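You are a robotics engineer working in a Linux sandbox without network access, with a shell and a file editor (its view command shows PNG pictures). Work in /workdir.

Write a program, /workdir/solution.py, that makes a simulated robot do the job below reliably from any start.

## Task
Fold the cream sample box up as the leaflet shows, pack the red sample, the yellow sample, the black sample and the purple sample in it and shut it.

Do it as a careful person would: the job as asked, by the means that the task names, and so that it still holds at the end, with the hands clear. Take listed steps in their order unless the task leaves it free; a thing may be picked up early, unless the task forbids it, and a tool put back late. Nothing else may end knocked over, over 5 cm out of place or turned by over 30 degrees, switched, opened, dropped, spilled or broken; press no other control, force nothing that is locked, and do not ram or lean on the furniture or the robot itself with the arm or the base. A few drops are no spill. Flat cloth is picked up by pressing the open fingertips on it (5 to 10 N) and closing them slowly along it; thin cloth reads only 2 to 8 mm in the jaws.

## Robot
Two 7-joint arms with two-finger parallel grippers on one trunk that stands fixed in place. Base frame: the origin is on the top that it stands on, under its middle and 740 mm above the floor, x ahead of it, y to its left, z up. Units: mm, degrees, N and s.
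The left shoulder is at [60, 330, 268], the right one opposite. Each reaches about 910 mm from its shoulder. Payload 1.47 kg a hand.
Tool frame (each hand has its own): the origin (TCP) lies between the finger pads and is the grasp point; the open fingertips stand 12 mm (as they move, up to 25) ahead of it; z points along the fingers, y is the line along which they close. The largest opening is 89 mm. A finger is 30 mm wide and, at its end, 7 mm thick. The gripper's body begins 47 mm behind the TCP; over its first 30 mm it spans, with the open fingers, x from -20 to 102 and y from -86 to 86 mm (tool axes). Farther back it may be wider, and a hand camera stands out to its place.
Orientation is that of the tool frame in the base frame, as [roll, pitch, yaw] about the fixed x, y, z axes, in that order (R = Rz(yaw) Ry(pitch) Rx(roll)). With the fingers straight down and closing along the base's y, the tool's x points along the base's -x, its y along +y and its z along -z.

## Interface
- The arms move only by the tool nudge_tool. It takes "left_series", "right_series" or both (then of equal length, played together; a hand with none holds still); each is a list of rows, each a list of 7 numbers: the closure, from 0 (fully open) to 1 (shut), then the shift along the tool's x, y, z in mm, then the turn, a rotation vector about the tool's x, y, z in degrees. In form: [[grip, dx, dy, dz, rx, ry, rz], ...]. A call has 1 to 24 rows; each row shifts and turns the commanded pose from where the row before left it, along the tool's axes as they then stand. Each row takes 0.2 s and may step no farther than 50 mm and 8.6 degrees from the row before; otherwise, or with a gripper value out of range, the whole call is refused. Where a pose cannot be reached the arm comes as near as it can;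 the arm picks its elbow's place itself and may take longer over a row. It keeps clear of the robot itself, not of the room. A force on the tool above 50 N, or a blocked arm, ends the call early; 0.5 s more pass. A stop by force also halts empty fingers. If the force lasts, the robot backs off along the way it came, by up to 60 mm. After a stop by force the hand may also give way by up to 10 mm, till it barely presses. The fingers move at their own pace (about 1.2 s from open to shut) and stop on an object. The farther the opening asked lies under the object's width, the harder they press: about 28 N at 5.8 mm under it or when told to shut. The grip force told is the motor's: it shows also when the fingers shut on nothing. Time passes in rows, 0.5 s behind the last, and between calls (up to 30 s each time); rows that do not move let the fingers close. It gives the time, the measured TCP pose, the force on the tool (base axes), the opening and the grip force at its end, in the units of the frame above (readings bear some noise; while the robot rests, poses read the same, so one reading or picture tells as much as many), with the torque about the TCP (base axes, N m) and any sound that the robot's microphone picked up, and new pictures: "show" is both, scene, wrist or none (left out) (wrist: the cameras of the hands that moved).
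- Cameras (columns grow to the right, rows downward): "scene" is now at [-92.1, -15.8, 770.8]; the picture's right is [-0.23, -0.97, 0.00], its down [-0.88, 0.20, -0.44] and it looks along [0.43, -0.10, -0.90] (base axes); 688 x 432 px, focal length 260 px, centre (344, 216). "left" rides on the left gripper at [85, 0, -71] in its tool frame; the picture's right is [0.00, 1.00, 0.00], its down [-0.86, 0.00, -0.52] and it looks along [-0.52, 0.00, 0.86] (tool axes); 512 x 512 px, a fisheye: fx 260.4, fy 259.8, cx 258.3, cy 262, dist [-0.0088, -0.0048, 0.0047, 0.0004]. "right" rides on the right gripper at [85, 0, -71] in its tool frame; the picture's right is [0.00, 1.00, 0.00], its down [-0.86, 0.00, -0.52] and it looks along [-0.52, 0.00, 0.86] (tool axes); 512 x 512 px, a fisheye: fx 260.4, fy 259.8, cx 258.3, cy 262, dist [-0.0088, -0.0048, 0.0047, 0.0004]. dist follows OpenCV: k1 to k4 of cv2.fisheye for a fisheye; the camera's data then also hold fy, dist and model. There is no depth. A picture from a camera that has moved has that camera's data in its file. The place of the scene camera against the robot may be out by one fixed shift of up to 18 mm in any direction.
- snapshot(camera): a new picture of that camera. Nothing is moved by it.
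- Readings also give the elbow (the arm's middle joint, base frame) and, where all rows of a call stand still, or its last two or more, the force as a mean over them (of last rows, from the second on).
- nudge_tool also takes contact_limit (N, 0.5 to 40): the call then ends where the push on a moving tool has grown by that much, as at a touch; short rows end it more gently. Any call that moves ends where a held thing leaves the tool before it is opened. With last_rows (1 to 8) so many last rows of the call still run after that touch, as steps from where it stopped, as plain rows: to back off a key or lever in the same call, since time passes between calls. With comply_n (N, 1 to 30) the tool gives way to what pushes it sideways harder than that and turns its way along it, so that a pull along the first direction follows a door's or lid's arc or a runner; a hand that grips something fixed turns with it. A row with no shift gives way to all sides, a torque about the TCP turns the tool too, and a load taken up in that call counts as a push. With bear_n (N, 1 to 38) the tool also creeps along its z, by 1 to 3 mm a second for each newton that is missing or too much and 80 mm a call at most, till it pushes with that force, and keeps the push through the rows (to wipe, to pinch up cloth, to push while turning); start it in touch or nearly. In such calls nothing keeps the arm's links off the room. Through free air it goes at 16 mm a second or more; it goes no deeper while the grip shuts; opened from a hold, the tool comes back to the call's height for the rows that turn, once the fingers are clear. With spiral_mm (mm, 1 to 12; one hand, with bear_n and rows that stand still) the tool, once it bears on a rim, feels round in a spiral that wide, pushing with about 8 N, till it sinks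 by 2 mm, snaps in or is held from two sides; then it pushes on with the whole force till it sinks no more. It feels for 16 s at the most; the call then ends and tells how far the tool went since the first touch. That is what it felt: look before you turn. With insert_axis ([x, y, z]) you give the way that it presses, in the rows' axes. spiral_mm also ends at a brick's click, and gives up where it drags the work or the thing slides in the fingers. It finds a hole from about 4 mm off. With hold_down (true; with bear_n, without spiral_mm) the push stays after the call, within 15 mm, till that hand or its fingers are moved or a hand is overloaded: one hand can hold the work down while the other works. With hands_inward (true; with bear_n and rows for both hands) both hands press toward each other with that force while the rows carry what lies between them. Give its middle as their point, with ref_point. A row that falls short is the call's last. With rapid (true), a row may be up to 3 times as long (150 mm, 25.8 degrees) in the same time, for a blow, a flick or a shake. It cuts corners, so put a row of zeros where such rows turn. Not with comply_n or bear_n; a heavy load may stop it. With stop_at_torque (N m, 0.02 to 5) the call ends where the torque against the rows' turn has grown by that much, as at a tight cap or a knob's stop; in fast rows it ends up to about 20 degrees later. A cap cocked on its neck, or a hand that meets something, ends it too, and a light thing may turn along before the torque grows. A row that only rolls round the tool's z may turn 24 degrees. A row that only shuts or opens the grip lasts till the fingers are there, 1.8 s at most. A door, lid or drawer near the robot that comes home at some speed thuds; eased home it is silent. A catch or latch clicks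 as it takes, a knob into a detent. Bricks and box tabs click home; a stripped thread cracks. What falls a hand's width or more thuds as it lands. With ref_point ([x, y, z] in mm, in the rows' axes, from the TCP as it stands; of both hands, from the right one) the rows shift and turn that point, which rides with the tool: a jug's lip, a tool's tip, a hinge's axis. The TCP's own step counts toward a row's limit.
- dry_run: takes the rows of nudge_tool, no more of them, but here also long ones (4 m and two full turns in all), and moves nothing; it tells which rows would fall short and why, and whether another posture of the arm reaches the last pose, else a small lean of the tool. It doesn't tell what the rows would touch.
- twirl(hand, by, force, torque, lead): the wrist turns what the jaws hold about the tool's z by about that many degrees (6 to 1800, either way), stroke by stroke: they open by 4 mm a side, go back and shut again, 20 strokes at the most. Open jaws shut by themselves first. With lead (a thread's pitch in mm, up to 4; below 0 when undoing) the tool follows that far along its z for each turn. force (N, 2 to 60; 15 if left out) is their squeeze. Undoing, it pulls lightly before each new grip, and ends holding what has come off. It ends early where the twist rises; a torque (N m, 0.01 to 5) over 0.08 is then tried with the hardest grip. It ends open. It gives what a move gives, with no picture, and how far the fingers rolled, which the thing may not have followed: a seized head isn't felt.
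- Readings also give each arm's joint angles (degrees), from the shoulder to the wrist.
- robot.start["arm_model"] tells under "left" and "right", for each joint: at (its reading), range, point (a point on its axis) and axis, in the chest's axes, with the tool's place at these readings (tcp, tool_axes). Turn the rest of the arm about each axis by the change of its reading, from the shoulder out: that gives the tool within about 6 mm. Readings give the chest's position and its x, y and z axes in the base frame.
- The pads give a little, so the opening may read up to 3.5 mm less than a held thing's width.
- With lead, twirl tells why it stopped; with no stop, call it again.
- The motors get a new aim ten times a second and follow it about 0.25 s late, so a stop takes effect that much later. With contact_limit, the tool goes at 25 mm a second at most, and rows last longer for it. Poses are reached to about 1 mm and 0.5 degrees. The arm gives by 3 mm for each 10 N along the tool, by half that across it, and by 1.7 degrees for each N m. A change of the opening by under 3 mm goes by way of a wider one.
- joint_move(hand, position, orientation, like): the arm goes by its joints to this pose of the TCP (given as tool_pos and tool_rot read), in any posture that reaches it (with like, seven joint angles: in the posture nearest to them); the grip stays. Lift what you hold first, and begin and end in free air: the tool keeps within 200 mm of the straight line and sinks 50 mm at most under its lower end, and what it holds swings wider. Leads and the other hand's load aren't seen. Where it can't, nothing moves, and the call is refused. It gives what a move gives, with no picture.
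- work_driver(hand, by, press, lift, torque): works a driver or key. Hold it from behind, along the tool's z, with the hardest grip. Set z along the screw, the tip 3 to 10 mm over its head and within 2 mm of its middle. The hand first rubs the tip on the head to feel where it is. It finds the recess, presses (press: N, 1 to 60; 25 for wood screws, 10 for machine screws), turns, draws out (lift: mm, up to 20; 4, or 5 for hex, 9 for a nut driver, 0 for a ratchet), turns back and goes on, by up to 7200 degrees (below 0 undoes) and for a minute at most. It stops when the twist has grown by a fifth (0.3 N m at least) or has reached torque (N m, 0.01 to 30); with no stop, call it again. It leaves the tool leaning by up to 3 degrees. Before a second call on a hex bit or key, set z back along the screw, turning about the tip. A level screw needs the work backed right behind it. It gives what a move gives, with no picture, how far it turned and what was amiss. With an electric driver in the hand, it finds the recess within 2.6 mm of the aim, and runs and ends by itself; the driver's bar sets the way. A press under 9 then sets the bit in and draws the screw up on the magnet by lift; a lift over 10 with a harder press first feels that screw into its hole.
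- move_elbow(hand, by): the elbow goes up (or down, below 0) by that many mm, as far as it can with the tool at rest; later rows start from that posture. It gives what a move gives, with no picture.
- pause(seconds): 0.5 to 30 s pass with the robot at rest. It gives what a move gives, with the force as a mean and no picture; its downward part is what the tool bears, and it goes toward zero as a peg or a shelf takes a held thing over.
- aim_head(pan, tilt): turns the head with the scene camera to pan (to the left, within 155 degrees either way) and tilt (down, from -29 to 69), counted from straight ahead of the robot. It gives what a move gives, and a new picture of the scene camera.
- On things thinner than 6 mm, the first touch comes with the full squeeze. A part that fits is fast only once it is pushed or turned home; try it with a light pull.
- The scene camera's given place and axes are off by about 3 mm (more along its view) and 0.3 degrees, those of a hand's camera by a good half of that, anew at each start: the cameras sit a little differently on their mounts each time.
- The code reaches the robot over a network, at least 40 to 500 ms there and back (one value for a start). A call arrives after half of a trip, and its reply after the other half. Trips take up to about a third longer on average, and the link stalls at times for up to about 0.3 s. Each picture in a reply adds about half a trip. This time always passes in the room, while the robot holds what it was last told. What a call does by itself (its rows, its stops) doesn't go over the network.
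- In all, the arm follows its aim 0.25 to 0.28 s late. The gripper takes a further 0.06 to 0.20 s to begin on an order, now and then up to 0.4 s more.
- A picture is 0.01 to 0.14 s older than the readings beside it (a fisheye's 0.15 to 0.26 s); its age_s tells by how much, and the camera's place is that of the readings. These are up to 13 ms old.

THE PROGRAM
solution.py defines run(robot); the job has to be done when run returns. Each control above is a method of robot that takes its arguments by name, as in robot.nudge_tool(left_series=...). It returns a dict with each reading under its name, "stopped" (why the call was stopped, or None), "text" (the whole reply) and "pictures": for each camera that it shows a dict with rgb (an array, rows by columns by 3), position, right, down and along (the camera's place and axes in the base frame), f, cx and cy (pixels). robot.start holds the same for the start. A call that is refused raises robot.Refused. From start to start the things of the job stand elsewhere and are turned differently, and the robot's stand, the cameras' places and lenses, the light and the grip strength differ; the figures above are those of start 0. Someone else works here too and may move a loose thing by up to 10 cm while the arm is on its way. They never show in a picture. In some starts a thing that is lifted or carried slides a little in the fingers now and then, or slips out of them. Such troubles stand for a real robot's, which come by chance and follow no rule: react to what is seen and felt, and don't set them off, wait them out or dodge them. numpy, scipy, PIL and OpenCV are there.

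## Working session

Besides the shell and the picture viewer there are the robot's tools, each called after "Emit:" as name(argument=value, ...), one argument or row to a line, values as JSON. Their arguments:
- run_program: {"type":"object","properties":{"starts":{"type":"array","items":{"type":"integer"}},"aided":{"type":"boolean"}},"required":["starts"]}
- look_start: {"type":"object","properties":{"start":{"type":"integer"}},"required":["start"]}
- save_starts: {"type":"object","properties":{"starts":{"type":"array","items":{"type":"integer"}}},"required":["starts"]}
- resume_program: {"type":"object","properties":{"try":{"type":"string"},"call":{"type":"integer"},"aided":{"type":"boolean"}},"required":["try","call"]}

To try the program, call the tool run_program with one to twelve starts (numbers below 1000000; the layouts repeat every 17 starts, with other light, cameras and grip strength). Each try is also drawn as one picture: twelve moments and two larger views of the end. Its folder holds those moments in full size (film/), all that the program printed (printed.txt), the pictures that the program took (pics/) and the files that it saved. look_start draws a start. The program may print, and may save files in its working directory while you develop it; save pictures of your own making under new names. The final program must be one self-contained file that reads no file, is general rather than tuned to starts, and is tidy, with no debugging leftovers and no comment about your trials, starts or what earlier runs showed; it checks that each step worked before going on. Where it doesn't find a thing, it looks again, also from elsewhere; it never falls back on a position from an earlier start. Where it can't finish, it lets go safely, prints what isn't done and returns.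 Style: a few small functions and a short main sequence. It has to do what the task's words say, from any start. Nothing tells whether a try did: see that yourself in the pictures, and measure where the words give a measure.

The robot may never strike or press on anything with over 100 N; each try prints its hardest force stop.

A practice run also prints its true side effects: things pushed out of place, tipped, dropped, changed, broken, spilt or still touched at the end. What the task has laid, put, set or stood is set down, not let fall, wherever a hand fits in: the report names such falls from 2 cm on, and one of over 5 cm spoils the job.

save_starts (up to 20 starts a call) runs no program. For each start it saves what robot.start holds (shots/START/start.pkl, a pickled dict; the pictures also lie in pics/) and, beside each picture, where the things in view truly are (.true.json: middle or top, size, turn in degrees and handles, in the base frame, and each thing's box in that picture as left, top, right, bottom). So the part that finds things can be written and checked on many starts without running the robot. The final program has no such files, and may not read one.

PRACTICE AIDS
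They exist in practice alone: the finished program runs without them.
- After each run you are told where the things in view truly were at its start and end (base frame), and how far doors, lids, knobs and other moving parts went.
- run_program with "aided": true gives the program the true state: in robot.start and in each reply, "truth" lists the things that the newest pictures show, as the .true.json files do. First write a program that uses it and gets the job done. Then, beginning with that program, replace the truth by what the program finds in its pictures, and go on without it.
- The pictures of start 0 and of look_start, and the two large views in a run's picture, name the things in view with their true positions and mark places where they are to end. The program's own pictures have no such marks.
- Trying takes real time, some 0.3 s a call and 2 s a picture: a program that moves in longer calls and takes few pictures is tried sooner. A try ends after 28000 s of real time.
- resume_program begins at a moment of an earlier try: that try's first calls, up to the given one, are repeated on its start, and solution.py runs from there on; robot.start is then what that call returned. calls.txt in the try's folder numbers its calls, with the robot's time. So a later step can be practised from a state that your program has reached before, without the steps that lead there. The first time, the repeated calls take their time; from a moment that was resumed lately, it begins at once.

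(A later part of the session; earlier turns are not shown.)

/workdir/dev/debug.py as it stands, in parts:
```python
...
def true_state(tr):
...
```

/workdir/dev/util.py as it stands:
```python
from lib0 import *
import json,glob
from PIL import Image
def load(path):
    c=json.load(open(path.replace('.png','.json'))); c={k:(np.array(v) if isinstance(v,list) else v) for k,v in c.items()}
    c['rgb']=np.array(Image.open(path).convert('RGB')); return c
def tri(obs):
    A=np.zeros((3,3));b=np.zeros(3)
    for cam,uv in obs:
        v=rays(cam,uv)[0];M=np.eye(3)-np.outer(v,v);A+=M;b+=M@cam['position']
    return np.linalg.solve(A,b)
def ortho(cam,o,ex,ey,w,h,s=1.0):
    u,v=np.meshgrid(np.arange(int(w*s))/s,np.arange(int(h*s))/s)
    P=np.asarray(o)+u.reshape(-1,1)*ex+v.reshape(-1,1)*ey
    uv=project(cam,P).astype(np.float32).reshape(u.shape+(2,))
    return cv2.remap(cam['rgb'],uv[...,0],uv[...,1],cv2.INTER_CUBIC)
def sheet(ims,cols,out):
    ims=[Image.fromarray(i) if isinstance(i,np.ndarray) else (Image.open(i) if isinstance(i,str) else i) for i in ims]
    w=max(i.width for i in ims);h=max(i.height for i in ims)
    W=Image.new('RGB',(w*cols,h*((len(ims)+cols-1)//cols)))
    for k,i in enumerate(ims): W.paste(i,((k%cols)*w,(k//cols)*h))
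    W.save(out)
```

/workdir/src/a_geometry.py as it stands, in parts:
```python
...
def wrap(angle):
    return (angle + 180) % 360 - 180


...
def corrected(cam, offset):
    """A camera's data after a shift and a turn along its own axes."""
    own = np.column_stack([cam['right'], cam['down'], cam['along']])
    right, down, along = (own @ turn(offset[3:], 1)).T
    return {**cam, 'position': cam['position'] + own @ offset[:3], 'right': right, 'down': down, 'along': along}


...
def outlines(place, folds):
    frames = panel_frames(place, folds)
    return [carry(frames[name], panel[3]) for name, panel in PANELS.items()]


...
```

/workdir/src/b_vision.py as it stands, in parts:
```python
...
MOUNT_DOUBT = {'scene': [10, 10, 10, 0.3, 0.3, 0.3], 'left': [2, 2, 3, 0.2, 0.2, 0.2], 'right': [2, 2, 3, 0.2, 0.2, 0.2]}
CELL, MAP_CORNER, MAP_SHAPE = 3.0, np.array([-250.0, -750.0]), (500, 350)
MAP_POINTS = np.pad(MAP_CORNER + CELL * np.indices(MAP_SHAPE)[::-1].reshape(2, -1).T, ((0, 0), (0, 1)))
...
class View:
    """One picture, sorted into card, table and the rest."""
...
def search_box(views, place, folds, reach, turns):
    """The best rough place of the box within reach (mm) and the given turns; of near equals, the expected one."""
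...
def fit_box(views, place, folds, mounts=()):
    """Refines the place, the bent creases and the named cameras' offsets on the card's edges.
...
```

Emit:
run_program(
  starts=[4,7],
  aided=true,
)

```text
start 4: the program ran to its end; ended at 14 s after 6 calls; force stops 0; side effects: none; picture: runs/077_start4/film.png
truly, at the start (base frame, mm): cream sample box middle [273.0, -27.0, 2.0], turned 79.0 degrees; red sample middle [479.0, 189.0, 18.0], turned 60.0 degrees; cream sample box inside top [271.0, -27.0, 3.0], turned 79.0 degrees; yellow sample middle [518.0, 254.0, 18.0], turned 60.0 degrees; black sample middle [414.0, 227.0, 18.0], turned 60.0 degrees; purple sample middle [452.0, 293.0, 18.0], turned 60.0 degrees; cream sample box inner wall middle [411.0, -55.0, 2.0], turned to -0.0 degrees (shut 90.0, open 0.0); cream sample box right front ear middle [384.0, 62.0, 2.0], turned to -0.0 degrees (shut 90.0, open 0.0); cream sample box wall top middle [386.0, -50.0, 2.0], turned to -0.0 degrees (shut 90.0, open 0.0); cream sample box front wall middle [360.0, -44.0, 2.0], turned to -0.0 degrees (shut 90.0, open 0.0); cream sample box right side middle [294.0, 80.0, 2.0], turned to 0.0 degrees (shut 90.0, open 0.0); cream sample box left front ear middle [341.0, -152.0, 2.0], turned to -0.0 degrees (shut 90.0, open 0.0); sample board middle [466.0, 241.0, 4.0], turned 60.0 degrees; cream sample box left side middle [251.0, -134.0, 2.0], turned to 0.0 degrees (shut 90.0, open 0.0); cream sample box right back ear middle [207.0, 97.0, 2.0], turned to 0.0 degrees (shut 90.0, open 0.0); cream sample box back wall middle [185.0, -10.0, 2.0], turned to -0.0 degrees (shut 90.0, open 0.0)
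truly, at the end (base frame, mm): cream sample box middle [273.0, -27.0, 2.0], turned 79.0 degrees; red sample middle [479.0, 189.0, 18.0], turned 60.0 degrees; cream sample box inside top [271.0, -27.0, 3.0], turned 79.0 degrees; yellow sample middle [518.0, 254.0, 18.0], turned 60.0 degrees; black sample middle [414.0, 227.0, 18.0], turned 60.0 degrees; purple sample middle [452.0, 293.0, 18.0], turned 60.0 degrees; cream sample box inner wall middle [411.0, -55.0, 2.0], turned to -0.0 degrees (shut 90.0, open 0.0); cream sample box right front ear middle [384.0, 62.0, 2.0], turned to -0.0 degrees (shut 90.0, open 0.0); cream sample box wall top middle [386.0, -50.0, 2.0], turned to -0.0 degrees (shut 90.0, open 0.0); cream sample box front wall middle [360.0, -44.0, 2.0], turned to -0.0 degrees (shut 90.0, open 0.0); cream sample box right side middle [294.0, 80.0, 2.0], turned to 0.0 degrees (shut 90.0, open 0.0); cream sample box left front ear middle [341.0, -152.0, 2.0], turned to -0.0 degrees (shut 90.0, open 0.0); sample board middle [466.0, 241.0, 4.0], turned 60.0 degrees; cream sample box left side middle [251.0, -134.0, 2.0], turned to 0.0 degrees (shut 90.0, open 0.0); cream sample box right back ear middle [207.0, 97.0, 2.0], turned to 0.0 degrees (shut 90.0, open 0.0); cream sample box back wall middle [185.0, -10.0, 2.0], turned to -0.0 degrees (shut 90.0, open 0.0)
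truly, parts that move: cream sample box inner wall turns from 90 (shut) to 0 (open) degrees: -0 at the start, -0 to -0 on the way, -0 at the end; cream sample box right front ear turns from 90 (shut) to 0 (open) degrees: -0 at the start, -0 to -0 on the way, -0 at the end; cream sample box wall top turns from 90 (shut) to 0 (open) degrees: -0 at the start, -0 to -0 on the way, -0 at the end; cream sample box front wall turns from 90 (shut) to 0 (open) degrees: -0 at the start, -0 to -0 on the way, -0 at the end; cream sample box right side turns from 90 (shut) to 0 (open) degrees: 0 at the start, 0 to 0 on the way, 0 at the end; cream sample box left front ear turns from 90 (shut) to 0 (open) degrees: -0 at the start, -0 to -0 on the way, -0 at the end; cream sample box left side turns from 90 (shut) to 0 (open) degrees: 0 at the start, 0 to 0 on the way, 0 at the end; cream sample box right back ear turns from 90 (shut) to 0 (open) degrees: 0 at the start, 0 to 0 on the way, 0 at the end

start 7: the program ran to its end; ended at 14 s after 6 calls; force stops 0; side effects: none; picture: runs/077_start7/film.png
truly, at the start (base frame, mm): cream sample box middle [163.0, 130.0, 2.0], turned -98.0 degrees; red sample middle [189.0, -238.0, 18.0], turned -11.0 degrees; cream sample box inside top [165.0, 130.0, 3.0], turned -98.0 degrees; yellow sample middle [264.0, -252.0, 18.0], turned -11.0 degrees; black sample middle [203.0, -163.0, 18.0], turned -11.0 degrees; purple sample middle [278.0, -177.0, 18.0], turned -11.0 degrees; blue work t-shirt middle [592.0, -533.0, 48.0], its own corners (two of the hem, then the upper outer ends) [[498.0, -541.0, 8.0], [602.0, -513.0, 6.0], [512.0, -662.0, 16.0], [523.0, -473.0, 5.0]], the middle of its top edge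 [703.0, -565.0, 8.0], 12% lying open; cream sample box lid flap middle [413.0, 94.0, 2.0], turned to 0.0 degrees (shut 90.0, open 0.0); cream sample box right lid wing middle [324.0, 8.0, 2.0], turned to 0.0 degrees (shut 90.0, open 0.0); cream sample box lid middle [335.0, 106.0, 2.0], turned to -0.0 degrees (shut 90.0, open 0.0); white laundry tub middle [600.0, -555.0, 45.0], turned -90.0 degrees; cream sample box left lid wing middle [351.0, 203.0, 2.0], turned to 0.0 degrees (shut 90.0, open 0.0); cream sample box right back ear middle [236.0, 10.0, 2.0], turned to 0.0 degrees (shut 90.0, open 0.0); cream sample box back wall middle [252.0, 118.0, 2.0], turned to -0.0 degrees (shut 90.0, open 0.0); cream sample box left back ear middle [266.0, 225.0, 2.0], turned to 0.0 degrees (shut 90.0, open 0.0); folded blue work t-shirt middle [189.0, -564.0, 29.0], turned -89.0 degrees
truly, at the end (base frame, mm): cream sample box middle [163.0, 130.0, 2.0], turned -98.0 degrees; red sample middle [189.0, -238.0, 18.0], turned -11.0 degrees; cream sample box inside top [165.0, 130.0, 3.0], turned -98.0 degrees; yellow sample middle [264.0, -252.0, 18.0], turned -11.0 degrees; black sample middle [203.0, -163.0, 18.0], turned -11.0 degrees; purple sample middle [278.0, -177.0, 18.0], turned -11.0 degrees; blue work t-shirt middle [592.0, -533.0, 48.0], its own corners (two of the hem, then the upper outer ends) [[498.0, -541.0, 8.0], [602.0, -513.0, 6.0], [512.0, -662.0, 16.0], [523.0, -473.0, 5.0]], the middle of its top edge [703.0, -565.0, 8.0], 12% lying open; cream sample box lid flap middle [413.0, 94.0, 2.0], turned to 0.0 degrees (shut 90.0, open 0.0); cream sample box right lid wing middle [324.0, 8.0, 2.0], turned to 0.0 degrees (shut 90.0, open 0.0); cream sample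 box lid middle [335.0, 106.0, 2.0], turned to -0.0 degrees (shut 90.0, open 0.0); white laundry tub middle [600.0, -555.0, 45.0], turned -90.0 degrees; cream sample box left lid wing middle [351.0, 203.0, 2.0], turned to 0.0 degrees (shut 90.0, open 0.0); cream sample box right back ear middle [236.0, 10.0, 2.0], turned to 0.0 degrees (shut 90.0, open 0.0); cream sample box back wall middle [252.0, 118.0, 2.0], turned to -0.0 degrees (shut 90.0, open 0.0); cream sample box left back ear middle [266.0, 225.0, 2.0], turned to 0.0 degrees (shut 90.0, open 0.0); folded blue work t-shirt middle [189.0, -564.0, 29.0], turned -89.0 degrees
truly, parts that move: cream sample box lid flap turns from 90 (shut) to 0 (open) degrees: 0 at the start, 0 to 0 on the way, 0 at the end; cream sample box right lid wing turns from 90 (shut) to 0 (open) degrees: 0 at the start, 0 to 0 on the way, 0 at the end; cream sample box lid turns from 90 (shut) to 0 (open) degrees: -0 at the start, -0 to -0 on the way, -0 at the end; cream sample box left lid wing turns from 90 (shut) to 0 (open) degrees: 0 at the start, 0 to 0 on the way, 0 at the end; cream sample box right back ear turns from 90 (shut) to 0 (open) degrees: 0 at the start, 0 to 0 on the way, 0 at the end; cream sample box back wall turns from 90 (shut) to 0 (open) degrees: -0 at the start, -0 to -0 on the way, -0 at the end; cream sample box left back ear turns from 90 (shut) to 0 (open) degrees: 0 at the start, 0 to 0 on the way, 0 at the end
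```

```bash
cd /workdir; python3 - <<'E'
import sys;sys.path.insert(0,'dev')
from util import *
import glob
ims=[]
for s in(4,7):
    for f in sorted(glob.glob(f'runs/077_start{s}/pics/*scene.png'))[-6:][::-1]:
        c=load(f);print(f,c['position'].round(),c['along'].round(2));ims.append(np.clip(c['rgb']*(100/np.median(c['rgb'])),0,255).astype(np.uint8))
sheet(ims,3,'/tmp/m.png')
E
```

```text
runs/077_start4/pics/006_scene.png [-254.   54.  834.] [-0.78  0.45 -0.42]
runs/077_start4/pics/005_scene.png [-160.  108.  834.] [ 0.    0.91 -0.42]
runs/077_start4/pics/004_scene.png [-66.  54. 834.] [ 0.78  0.45 -0.42]
runs/077_start4/pics/003_scene.png [-66. -54. 834.] [ 0.79 -0.45 -0.42]
runs/077_start4/pics/002_scene.png [-160. -108.  834.] [-0.   -0.91 -0.42]
runs/077_start4/pics/001_scene.png [-254.  -54.  834.] [-0.78 -0.45 -0.42]
runs/077_start7/pics/006_scene.png [-254.   54.  834.] [-0.78  0.45 -0.42]
runs/077_start7/pics/005_scene.png [-160.  108.  834.] [-0.    0.91 -0.42]
runs/077_start7/pics/004_scene.png [-66.  54. 834.] [ 0.78  0.45 -0.42]
runs/077_start7/pics/003_scene.png [-66. -54. 834.] [ 0.78 -0.45 -0.42]
runs/077_start7/pics/002_scene.png [-160. -108.  834.] [ 0.   -0.91 -0.42]
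runs/077_start7/pics/001_scene.png [-254.  -54.  834.] [-0.78 -0.45 -0.42]
```

View /tmp/m.png

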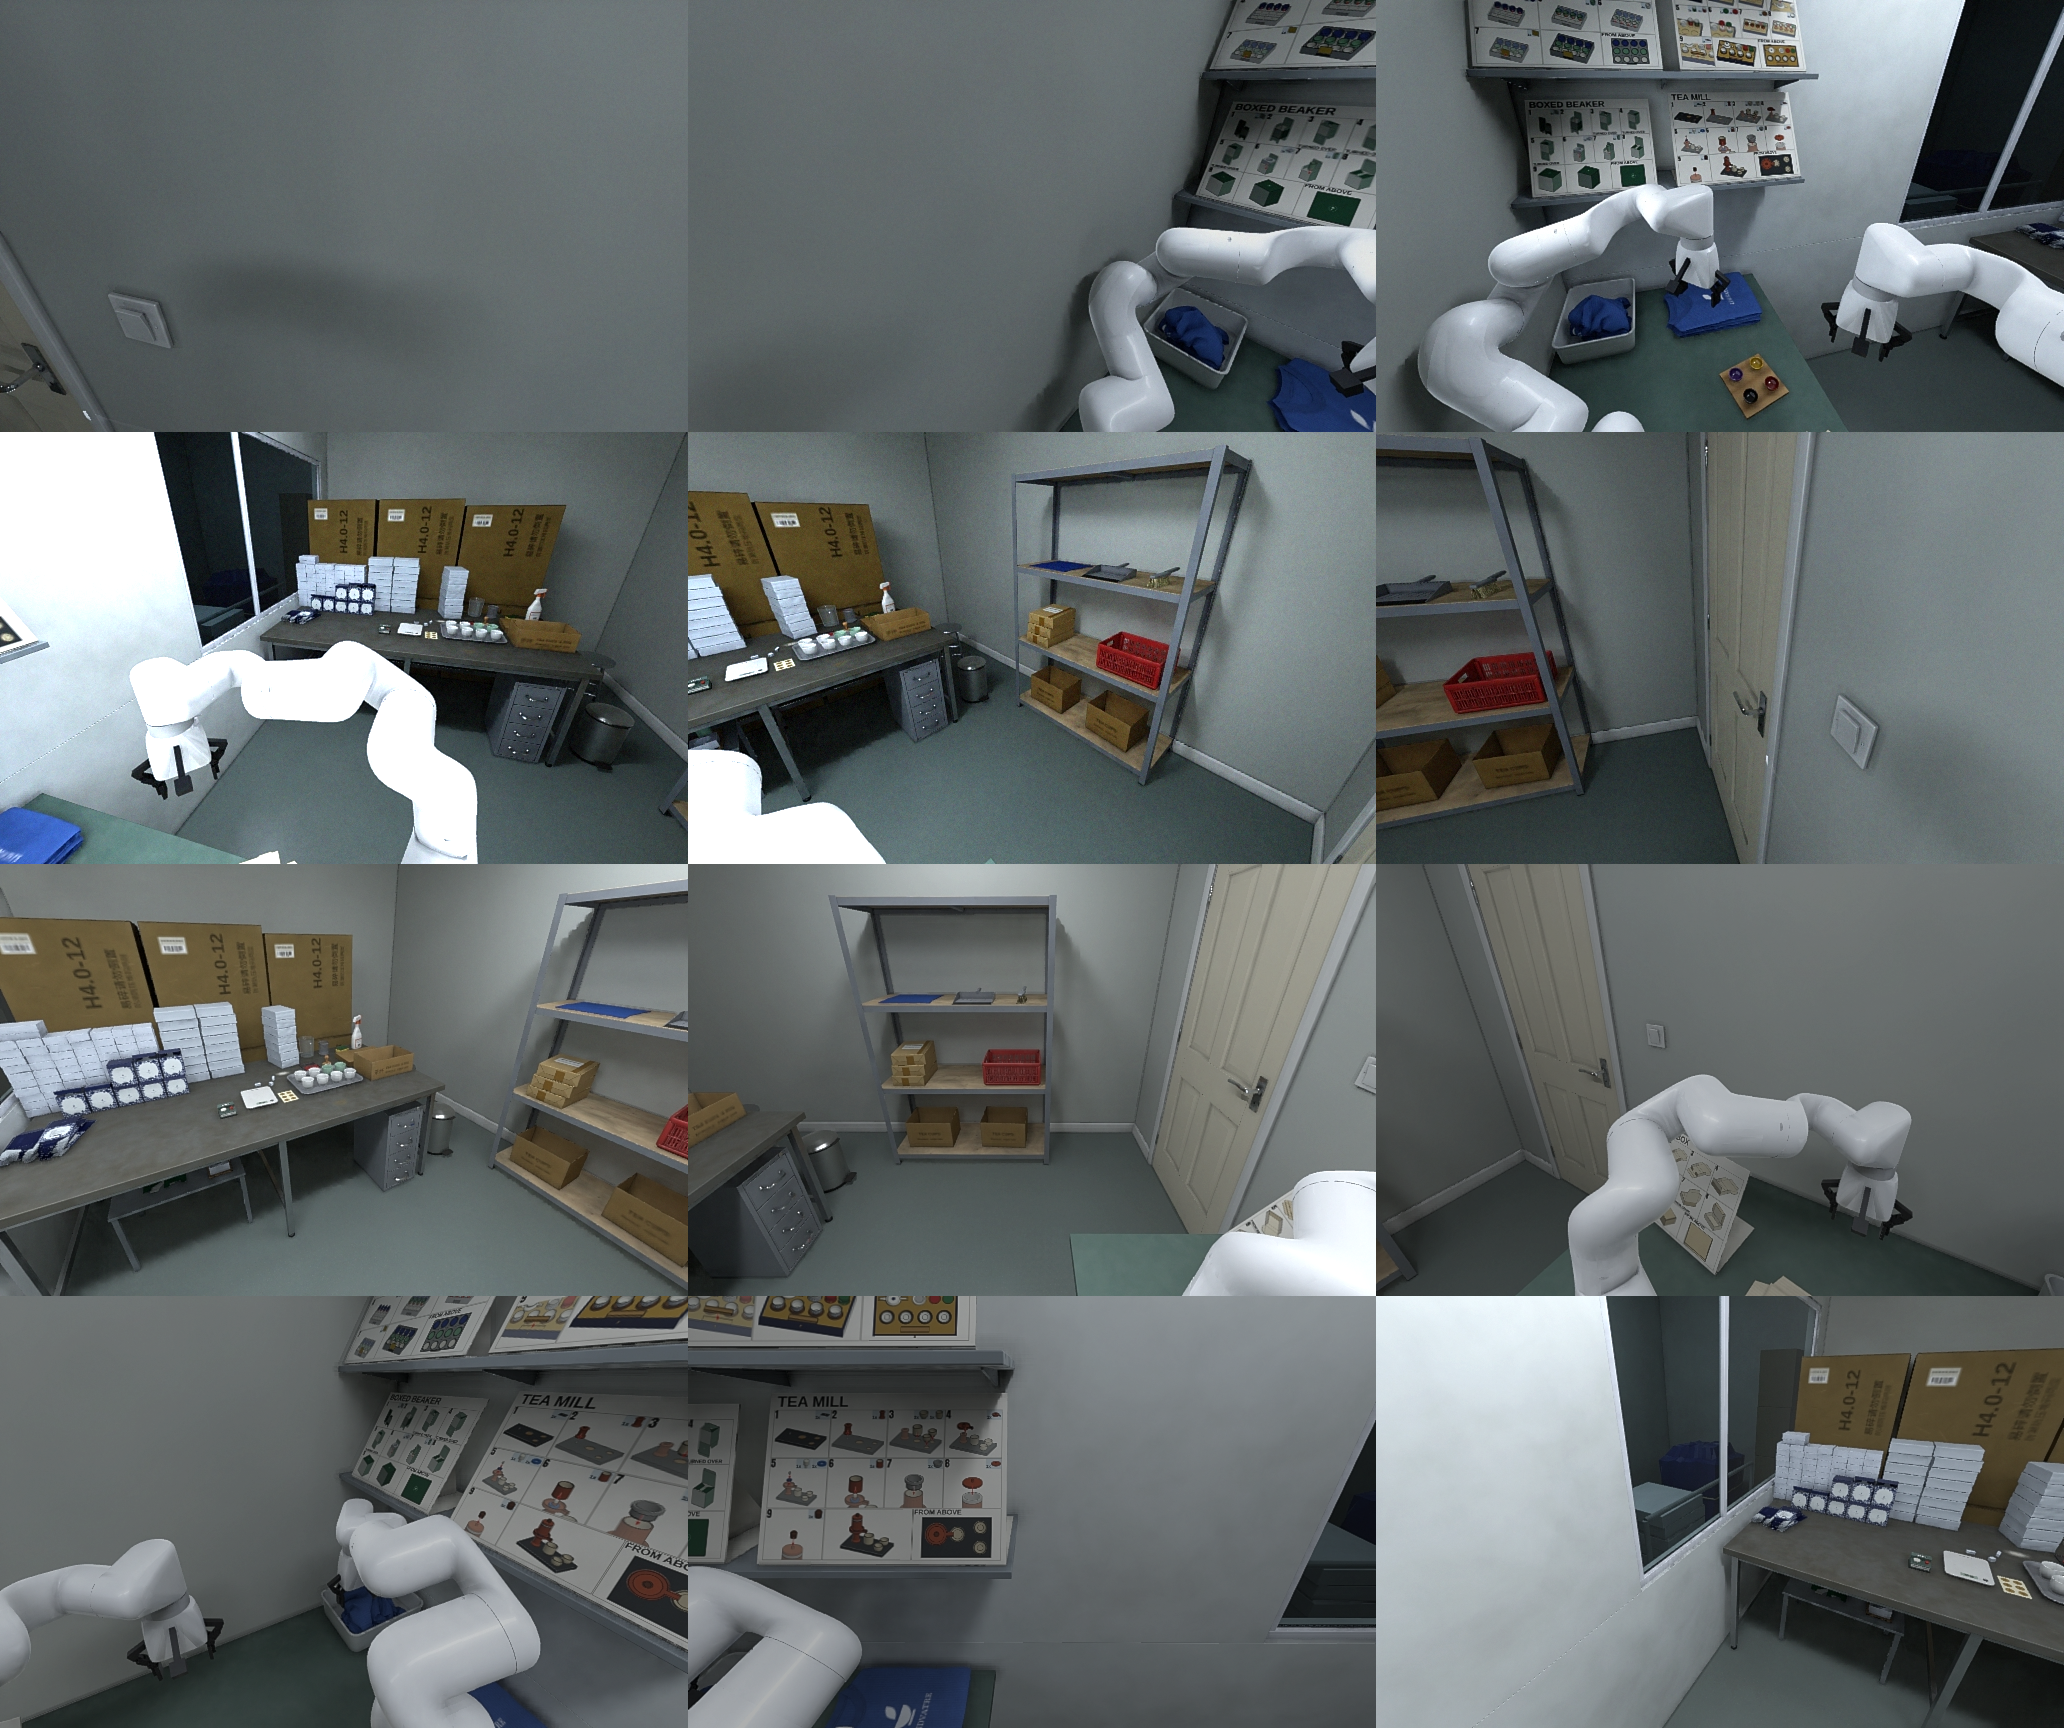

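```bash
cd /workdir
cat > dev/off.py <<'E'
import sys,time,glob,pickle,os
sys.path.insert(0,'/workdir/dev');os.chdir('/tmp')
exec(''.join(open(f).read() for f in sorted(glob.glob('/workdir/src/*.py')))+open('/workdir/dev/debug.py').read())
from util import sheet
def surveys(pat='076*'):
    for f in sorted(glob.glob(f'/workdir/runs/{pat}/survey.pkl')):
        K=pickle.load(open(f,'rb'));tr=sum((k['truth'] for k in K),[]);yield f.split('/')[3],K,true_state(tr)[0],tr
E
cat > /tmp/v4.py <<'E'
exec(open('/workdir/dev/off.py').read())
for name,K,true,tr in surveys():
    V=[View(k['name'],k['pic']) for k in K]
    p=search_box(V[:1],np.array([250.,0,0]),{},300,range(0,360,6));p=search_box(V,p,{},30,(-4,0,4));t=time.time()
    p,_,off,d=fit_box(V,p,{},['scene','left','right']);e=p-true;e[2]=wrap(e[2])
    print(name,'err',e,round(d,2),{k:v for k,v in off.items()},round(time.time()-t,2))
    for cal in(0,1):
        o=[]
        for k,v in zip(K[1:],V[1:]):
            if cal:v=View(k['name'],corrected(k['pic'],off[k['name']]))
            q,_,_,d=fit_box([v],true+[3,-3,1],{});o.append(f'{(q-true)}{d:.1f}')
        print('   ',*o)
E
python3 /tmp/v4.py
```

```text
076_start0 err [0.2 0.4 0.1] 0.37 {'scene': array([ 4.1,  3.4, 20.6, -0.1, -0. ,  0.2]), 'left': array([ 0.1,  0.6,  0.3,  0. ,  0.2, -0. ]), 'right': array([ 1.9, -0.9,  0.5,  0. ,  0.1,  0.1])} 0.76
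    [-0.6  1.9 -0. ]0.5 [ 1.   0.6 -0. ]0.6 [-0.3 -0.8  0. ]0.5 [ 0.4 -2.8  0. ]0.5 [-2.2  1.3  0.2]0.6 [2.4 2.6 0.1]0.6 [4.1 3.6 0.8]1.4
    [0.1 0.7 0. ]0.5 [0.1 0.6 0.1]0.6 [0.2 0.3 0.1]0.5 [ 0.3  0.4 -0. ]0.5 [0.5 0.2 0.2]0.6 [0.3 0.3 0. ]0.6 [0.2 0.4 0.1]1.0
076_start1 err [ 1.  -0.1 -0.1] 0.33 {'scene': array([-8.1, 12. ,  8.3, -0.2, -0.1,  0. ]), 'left': array([ 1.3,  2.7,  0.1, -0. ,  0.1,  0. ]), 'right': array([ 0.3,  1.3,  2.2,  0.1,  0. , -0. ])} 0.75
    [-1.9 -2.1 -0.1]0.6 [ 3.2 -1.6 -0.2]0.5 [ 0.2  3.6 -0.1]0.6 [ 0.1  0.  -0.1]0.6 [1.6 1.4 0.1]0.5 [ 2.7 -1.3  0. ]0.5 [ 13.6 -14.6   0.3]1.1
    [ 1.1 -0.5 -0.1]0.6 [-0.5 -0.1 -0.1]0.4 [-0.1  0.1 -0.1]0.6 [ 1.6  0.3 -0.1]0.6 [ 0.9  0.  -0. ]0.5 [ 1.8 -0.1 -0. ]0.5 [ 1.1 -0.1 -0.1]0.8
076_start13 err [ 0.7  0.1 -0.2] 0.28 {'scene': array([-4.4, 14.8,  2.4, -0.2,  0. ,  0.2]), 'left': array([ 0.3, -0. ,  0.7, -0. ,  0.1,  0.2]), 'right': array([ 0.1,  0.6,  1.8,  0.1,  0.1, -0.2])} 0.73
    [-0.6  0.6 -0. ]0.5 [ 1.6 -0.2 -0.1]0.4 [-0.  -1.5 -0.1]0.5 [ 0.6  0.5 -0.4]0.5 [ 1.   1.6 -0.3]0.4 [ 1.6 -0.3 -0.3]0.5 [19.3 -0.7  0. ]1.0
    [ 0.1 -0.2 -0.2]0.5 [ 0.6 -0.2 -0.3]0.4 [ 0.2 -0.2 -0.3]0.5 [ 1.3  0.3 -0.2]0.5 [ 0.6  0.3 -0.1]0.4 [ 1.1  0.2 -0.1]0.5 [ 0.7  0.1 -0.1]0.9
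076_start14 err [0.1 1.4 0.2] 0.31 {'scene': array([ 9.1, 12.1,  5.7, -0.3,  0.1, -0.2]), 'left': array([0.8, 0.6, 2.1, 0.1, 0. , 0. ]), 'right': array([ 1.3, -0.4,  0.3, -0.1, -0. ,  0.1])} 0.76
    [-0.1  2.   0.2]0.5 [1.5 0.5 0. ]0.5 [-1.  -0.4  0.2]0.5 [-0.4  0.4  0.3]0.5 [-0.9  2.4  0.3]0.5 [1.6 2.1 0.3]0.5 [18.   8.9  0.2]1.2
    [0.  0.9 0.2]0.5 [-0.1  0.6  0. ]0.5 [0.1 1.  0.2]0.5 [0.1 1.8 0.2]0.5 [-0.   1.5  0.2]0.5 [0.2 1.7 0.2]0.5 [0.1 1.5 0.1]1.1
076_start2 err [0.1 0.  0.2] 0.37 {'scene': array([ 4.6,  3.8, 10. , -0.1,  0.1, -0. ]), 'left': array([-0.7,  2. ,  0.9, -0.2, -0.1, -0.2]), 'right': array([ 2.1,  0.4, -1.9, -0. , -0.1,  0.1])} 0.76
    [3.4 2.7 0.2]0.5 [ 1.5 -3.1  0.2]0.5 [-2.7  0.6  0. ]0.6 [-1.  -1.7  0. ]0.6 [-2.2  0.5  0.1]0.5 [1.2 1.  0.1]0.6 [-0.7  4.8  0.2]0.9
    [0.3 0.2 0.3]0.5 [ 0.2 -0.1  0.3]0.5 [ 0.7 -0.   0.1]0.6 [-0.7  0.2 -0. ]0.6 [-0.2  0.   0.1]0.5 [-0.4  0.1 -0. ]0.6 [0.1 0.  0.2]0.8
076_start9 err [ 0.9 -0.3 -0.2] 0.37 {'scene': array([-1.2,  5. ,  5.7,  0. ,  0.1,  0.1]), 'left': array([ 0.2, -0. ,  0.2, -0.1,  0.1, -0. ]), 'right': array([ 1.3,  1. ,  3.4, -0. ,  0.1,  0. ])} 0.73
    [-0.2 -1.1 -0.3]0.6 [ 0.9 -0.2 -0.3]0.5 [-0.1  1.2 -0.2]0.6 [-0.9 -1.8 -0.2]0.6 [ 1.2  2.3 -0.2]0.6 [ 4.  -1.8 -0.1]0.5 [ 5.1 -2.3 -0. ]1.0
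    [ 0.6 -0.4 -0.3]0.6 [ 0.   0.1 -0.2]0.4 [ 0.1 -0.  -0.2]0.6 [ 1.6 -0.4 -0.2]0.5 [ 1.4 -0.3 -0.2]0.6 [ 1.4 -0.2 -0.2]0.5 [ 1.  -0.3 -0.2]0.9
```

```bash
cd /workdir/src; cat >> b_vision.py <<'E'


class Ground:
    """The table top as the hand cameras saw it: where it ends, and where other things stand on it."""

    def __init__(self, views, shapes):
        table = sum(cv2.morphologyEx(view.evidence, cv2.MORPH_CLOSE, np.ones((5, 5))) < -0.5 for view in views) > 0
        own = np.zeros(MAP_SHAPE, np.uint8)
        for shape in shapes:
            cv2.fillConvexPoly(own, np.round((shape[:, :2] - MAP_CORNER) / CELL).astype(np.int32), 1)
        own = ndimage.binary_dilation(own, iterations=5)
        for x, y, radius in FEET:
            own |= np.linalg.norm(MAP_POINTS - [x, y, 0], axis=1).reshape(MAP_SHAPE) < radius + 35
        free = ndimage.binary_propagation(own, mask=own | table)
        top = cv2.fillConvexPoly(np.zeros(MAP_SHAPE, np.uint8),
                                 cv2.convexHull(cv2.findNonZero(np.uint8(free & table))), 1) > 0
        things = ndimage.binary_opening(top & ~free, iterations=4)
        self.inside = CELL * (ndimage.distance_transform_edt(top) - ndimage.distance_transform_edt(~top))
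        self.clear = CELL * (ndimage.distance_transform_edt(~things) - ndimage.distance_transform_edt(things))


def at_points(plan, points):
    """The values of a map at the points."""
    cells = np.clip(np.round((points[..., :2] - MAP_CORNER) / CELL), 0, np.subtract(MAP_SHAPE[::-1], 1)).astype(int)
    return plan[cells[..., 1], cells[..., 0]]
E
sed -i 's/^CELL, MAP_CORNER/FEET = [(0, 0, 60), (60, 330, 65), (60, -330, 65)]    # of the camera post and the arms: x, y, radius\nCELL, MAP_CORNER/' b_vision.py
cat > /tmp/v5.py <<'E'
exec(open('/workdir/dev/off.py').read())
ims=[]
for name,K,true,tr in surveys():
    V=[View(k['name'],k['pic']) for k in K if k['name']!='scene'];t=time.time()
    G=Ground(V,outlines(true,{}));print(time.time()-t)
    im=np.dstack([(G.clear<0)*255,(G.inside>0)*120,sum(v.evidence<-0.5 for v in V)*40]).astype(np.uint8)
    for s in outlines(true,{}): cv2.polylines(im,[np.round((s[:,:2]-MAP_CORNER)/CELL).astype(np.int32)],True,(255,255,255))
    ims.append(np.ascontiguousarray(im.transpose(1,0,2)[::-1,::-1]))
sheet(ims,3,'/tmp/m.png')
E
python3 /tmp/v5.py
```

```text
0.04324936866760254
0.055936336517333984
0.036826372146606445
0.034178733825683594
0.03491973876953125
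0.03639817237854004
```

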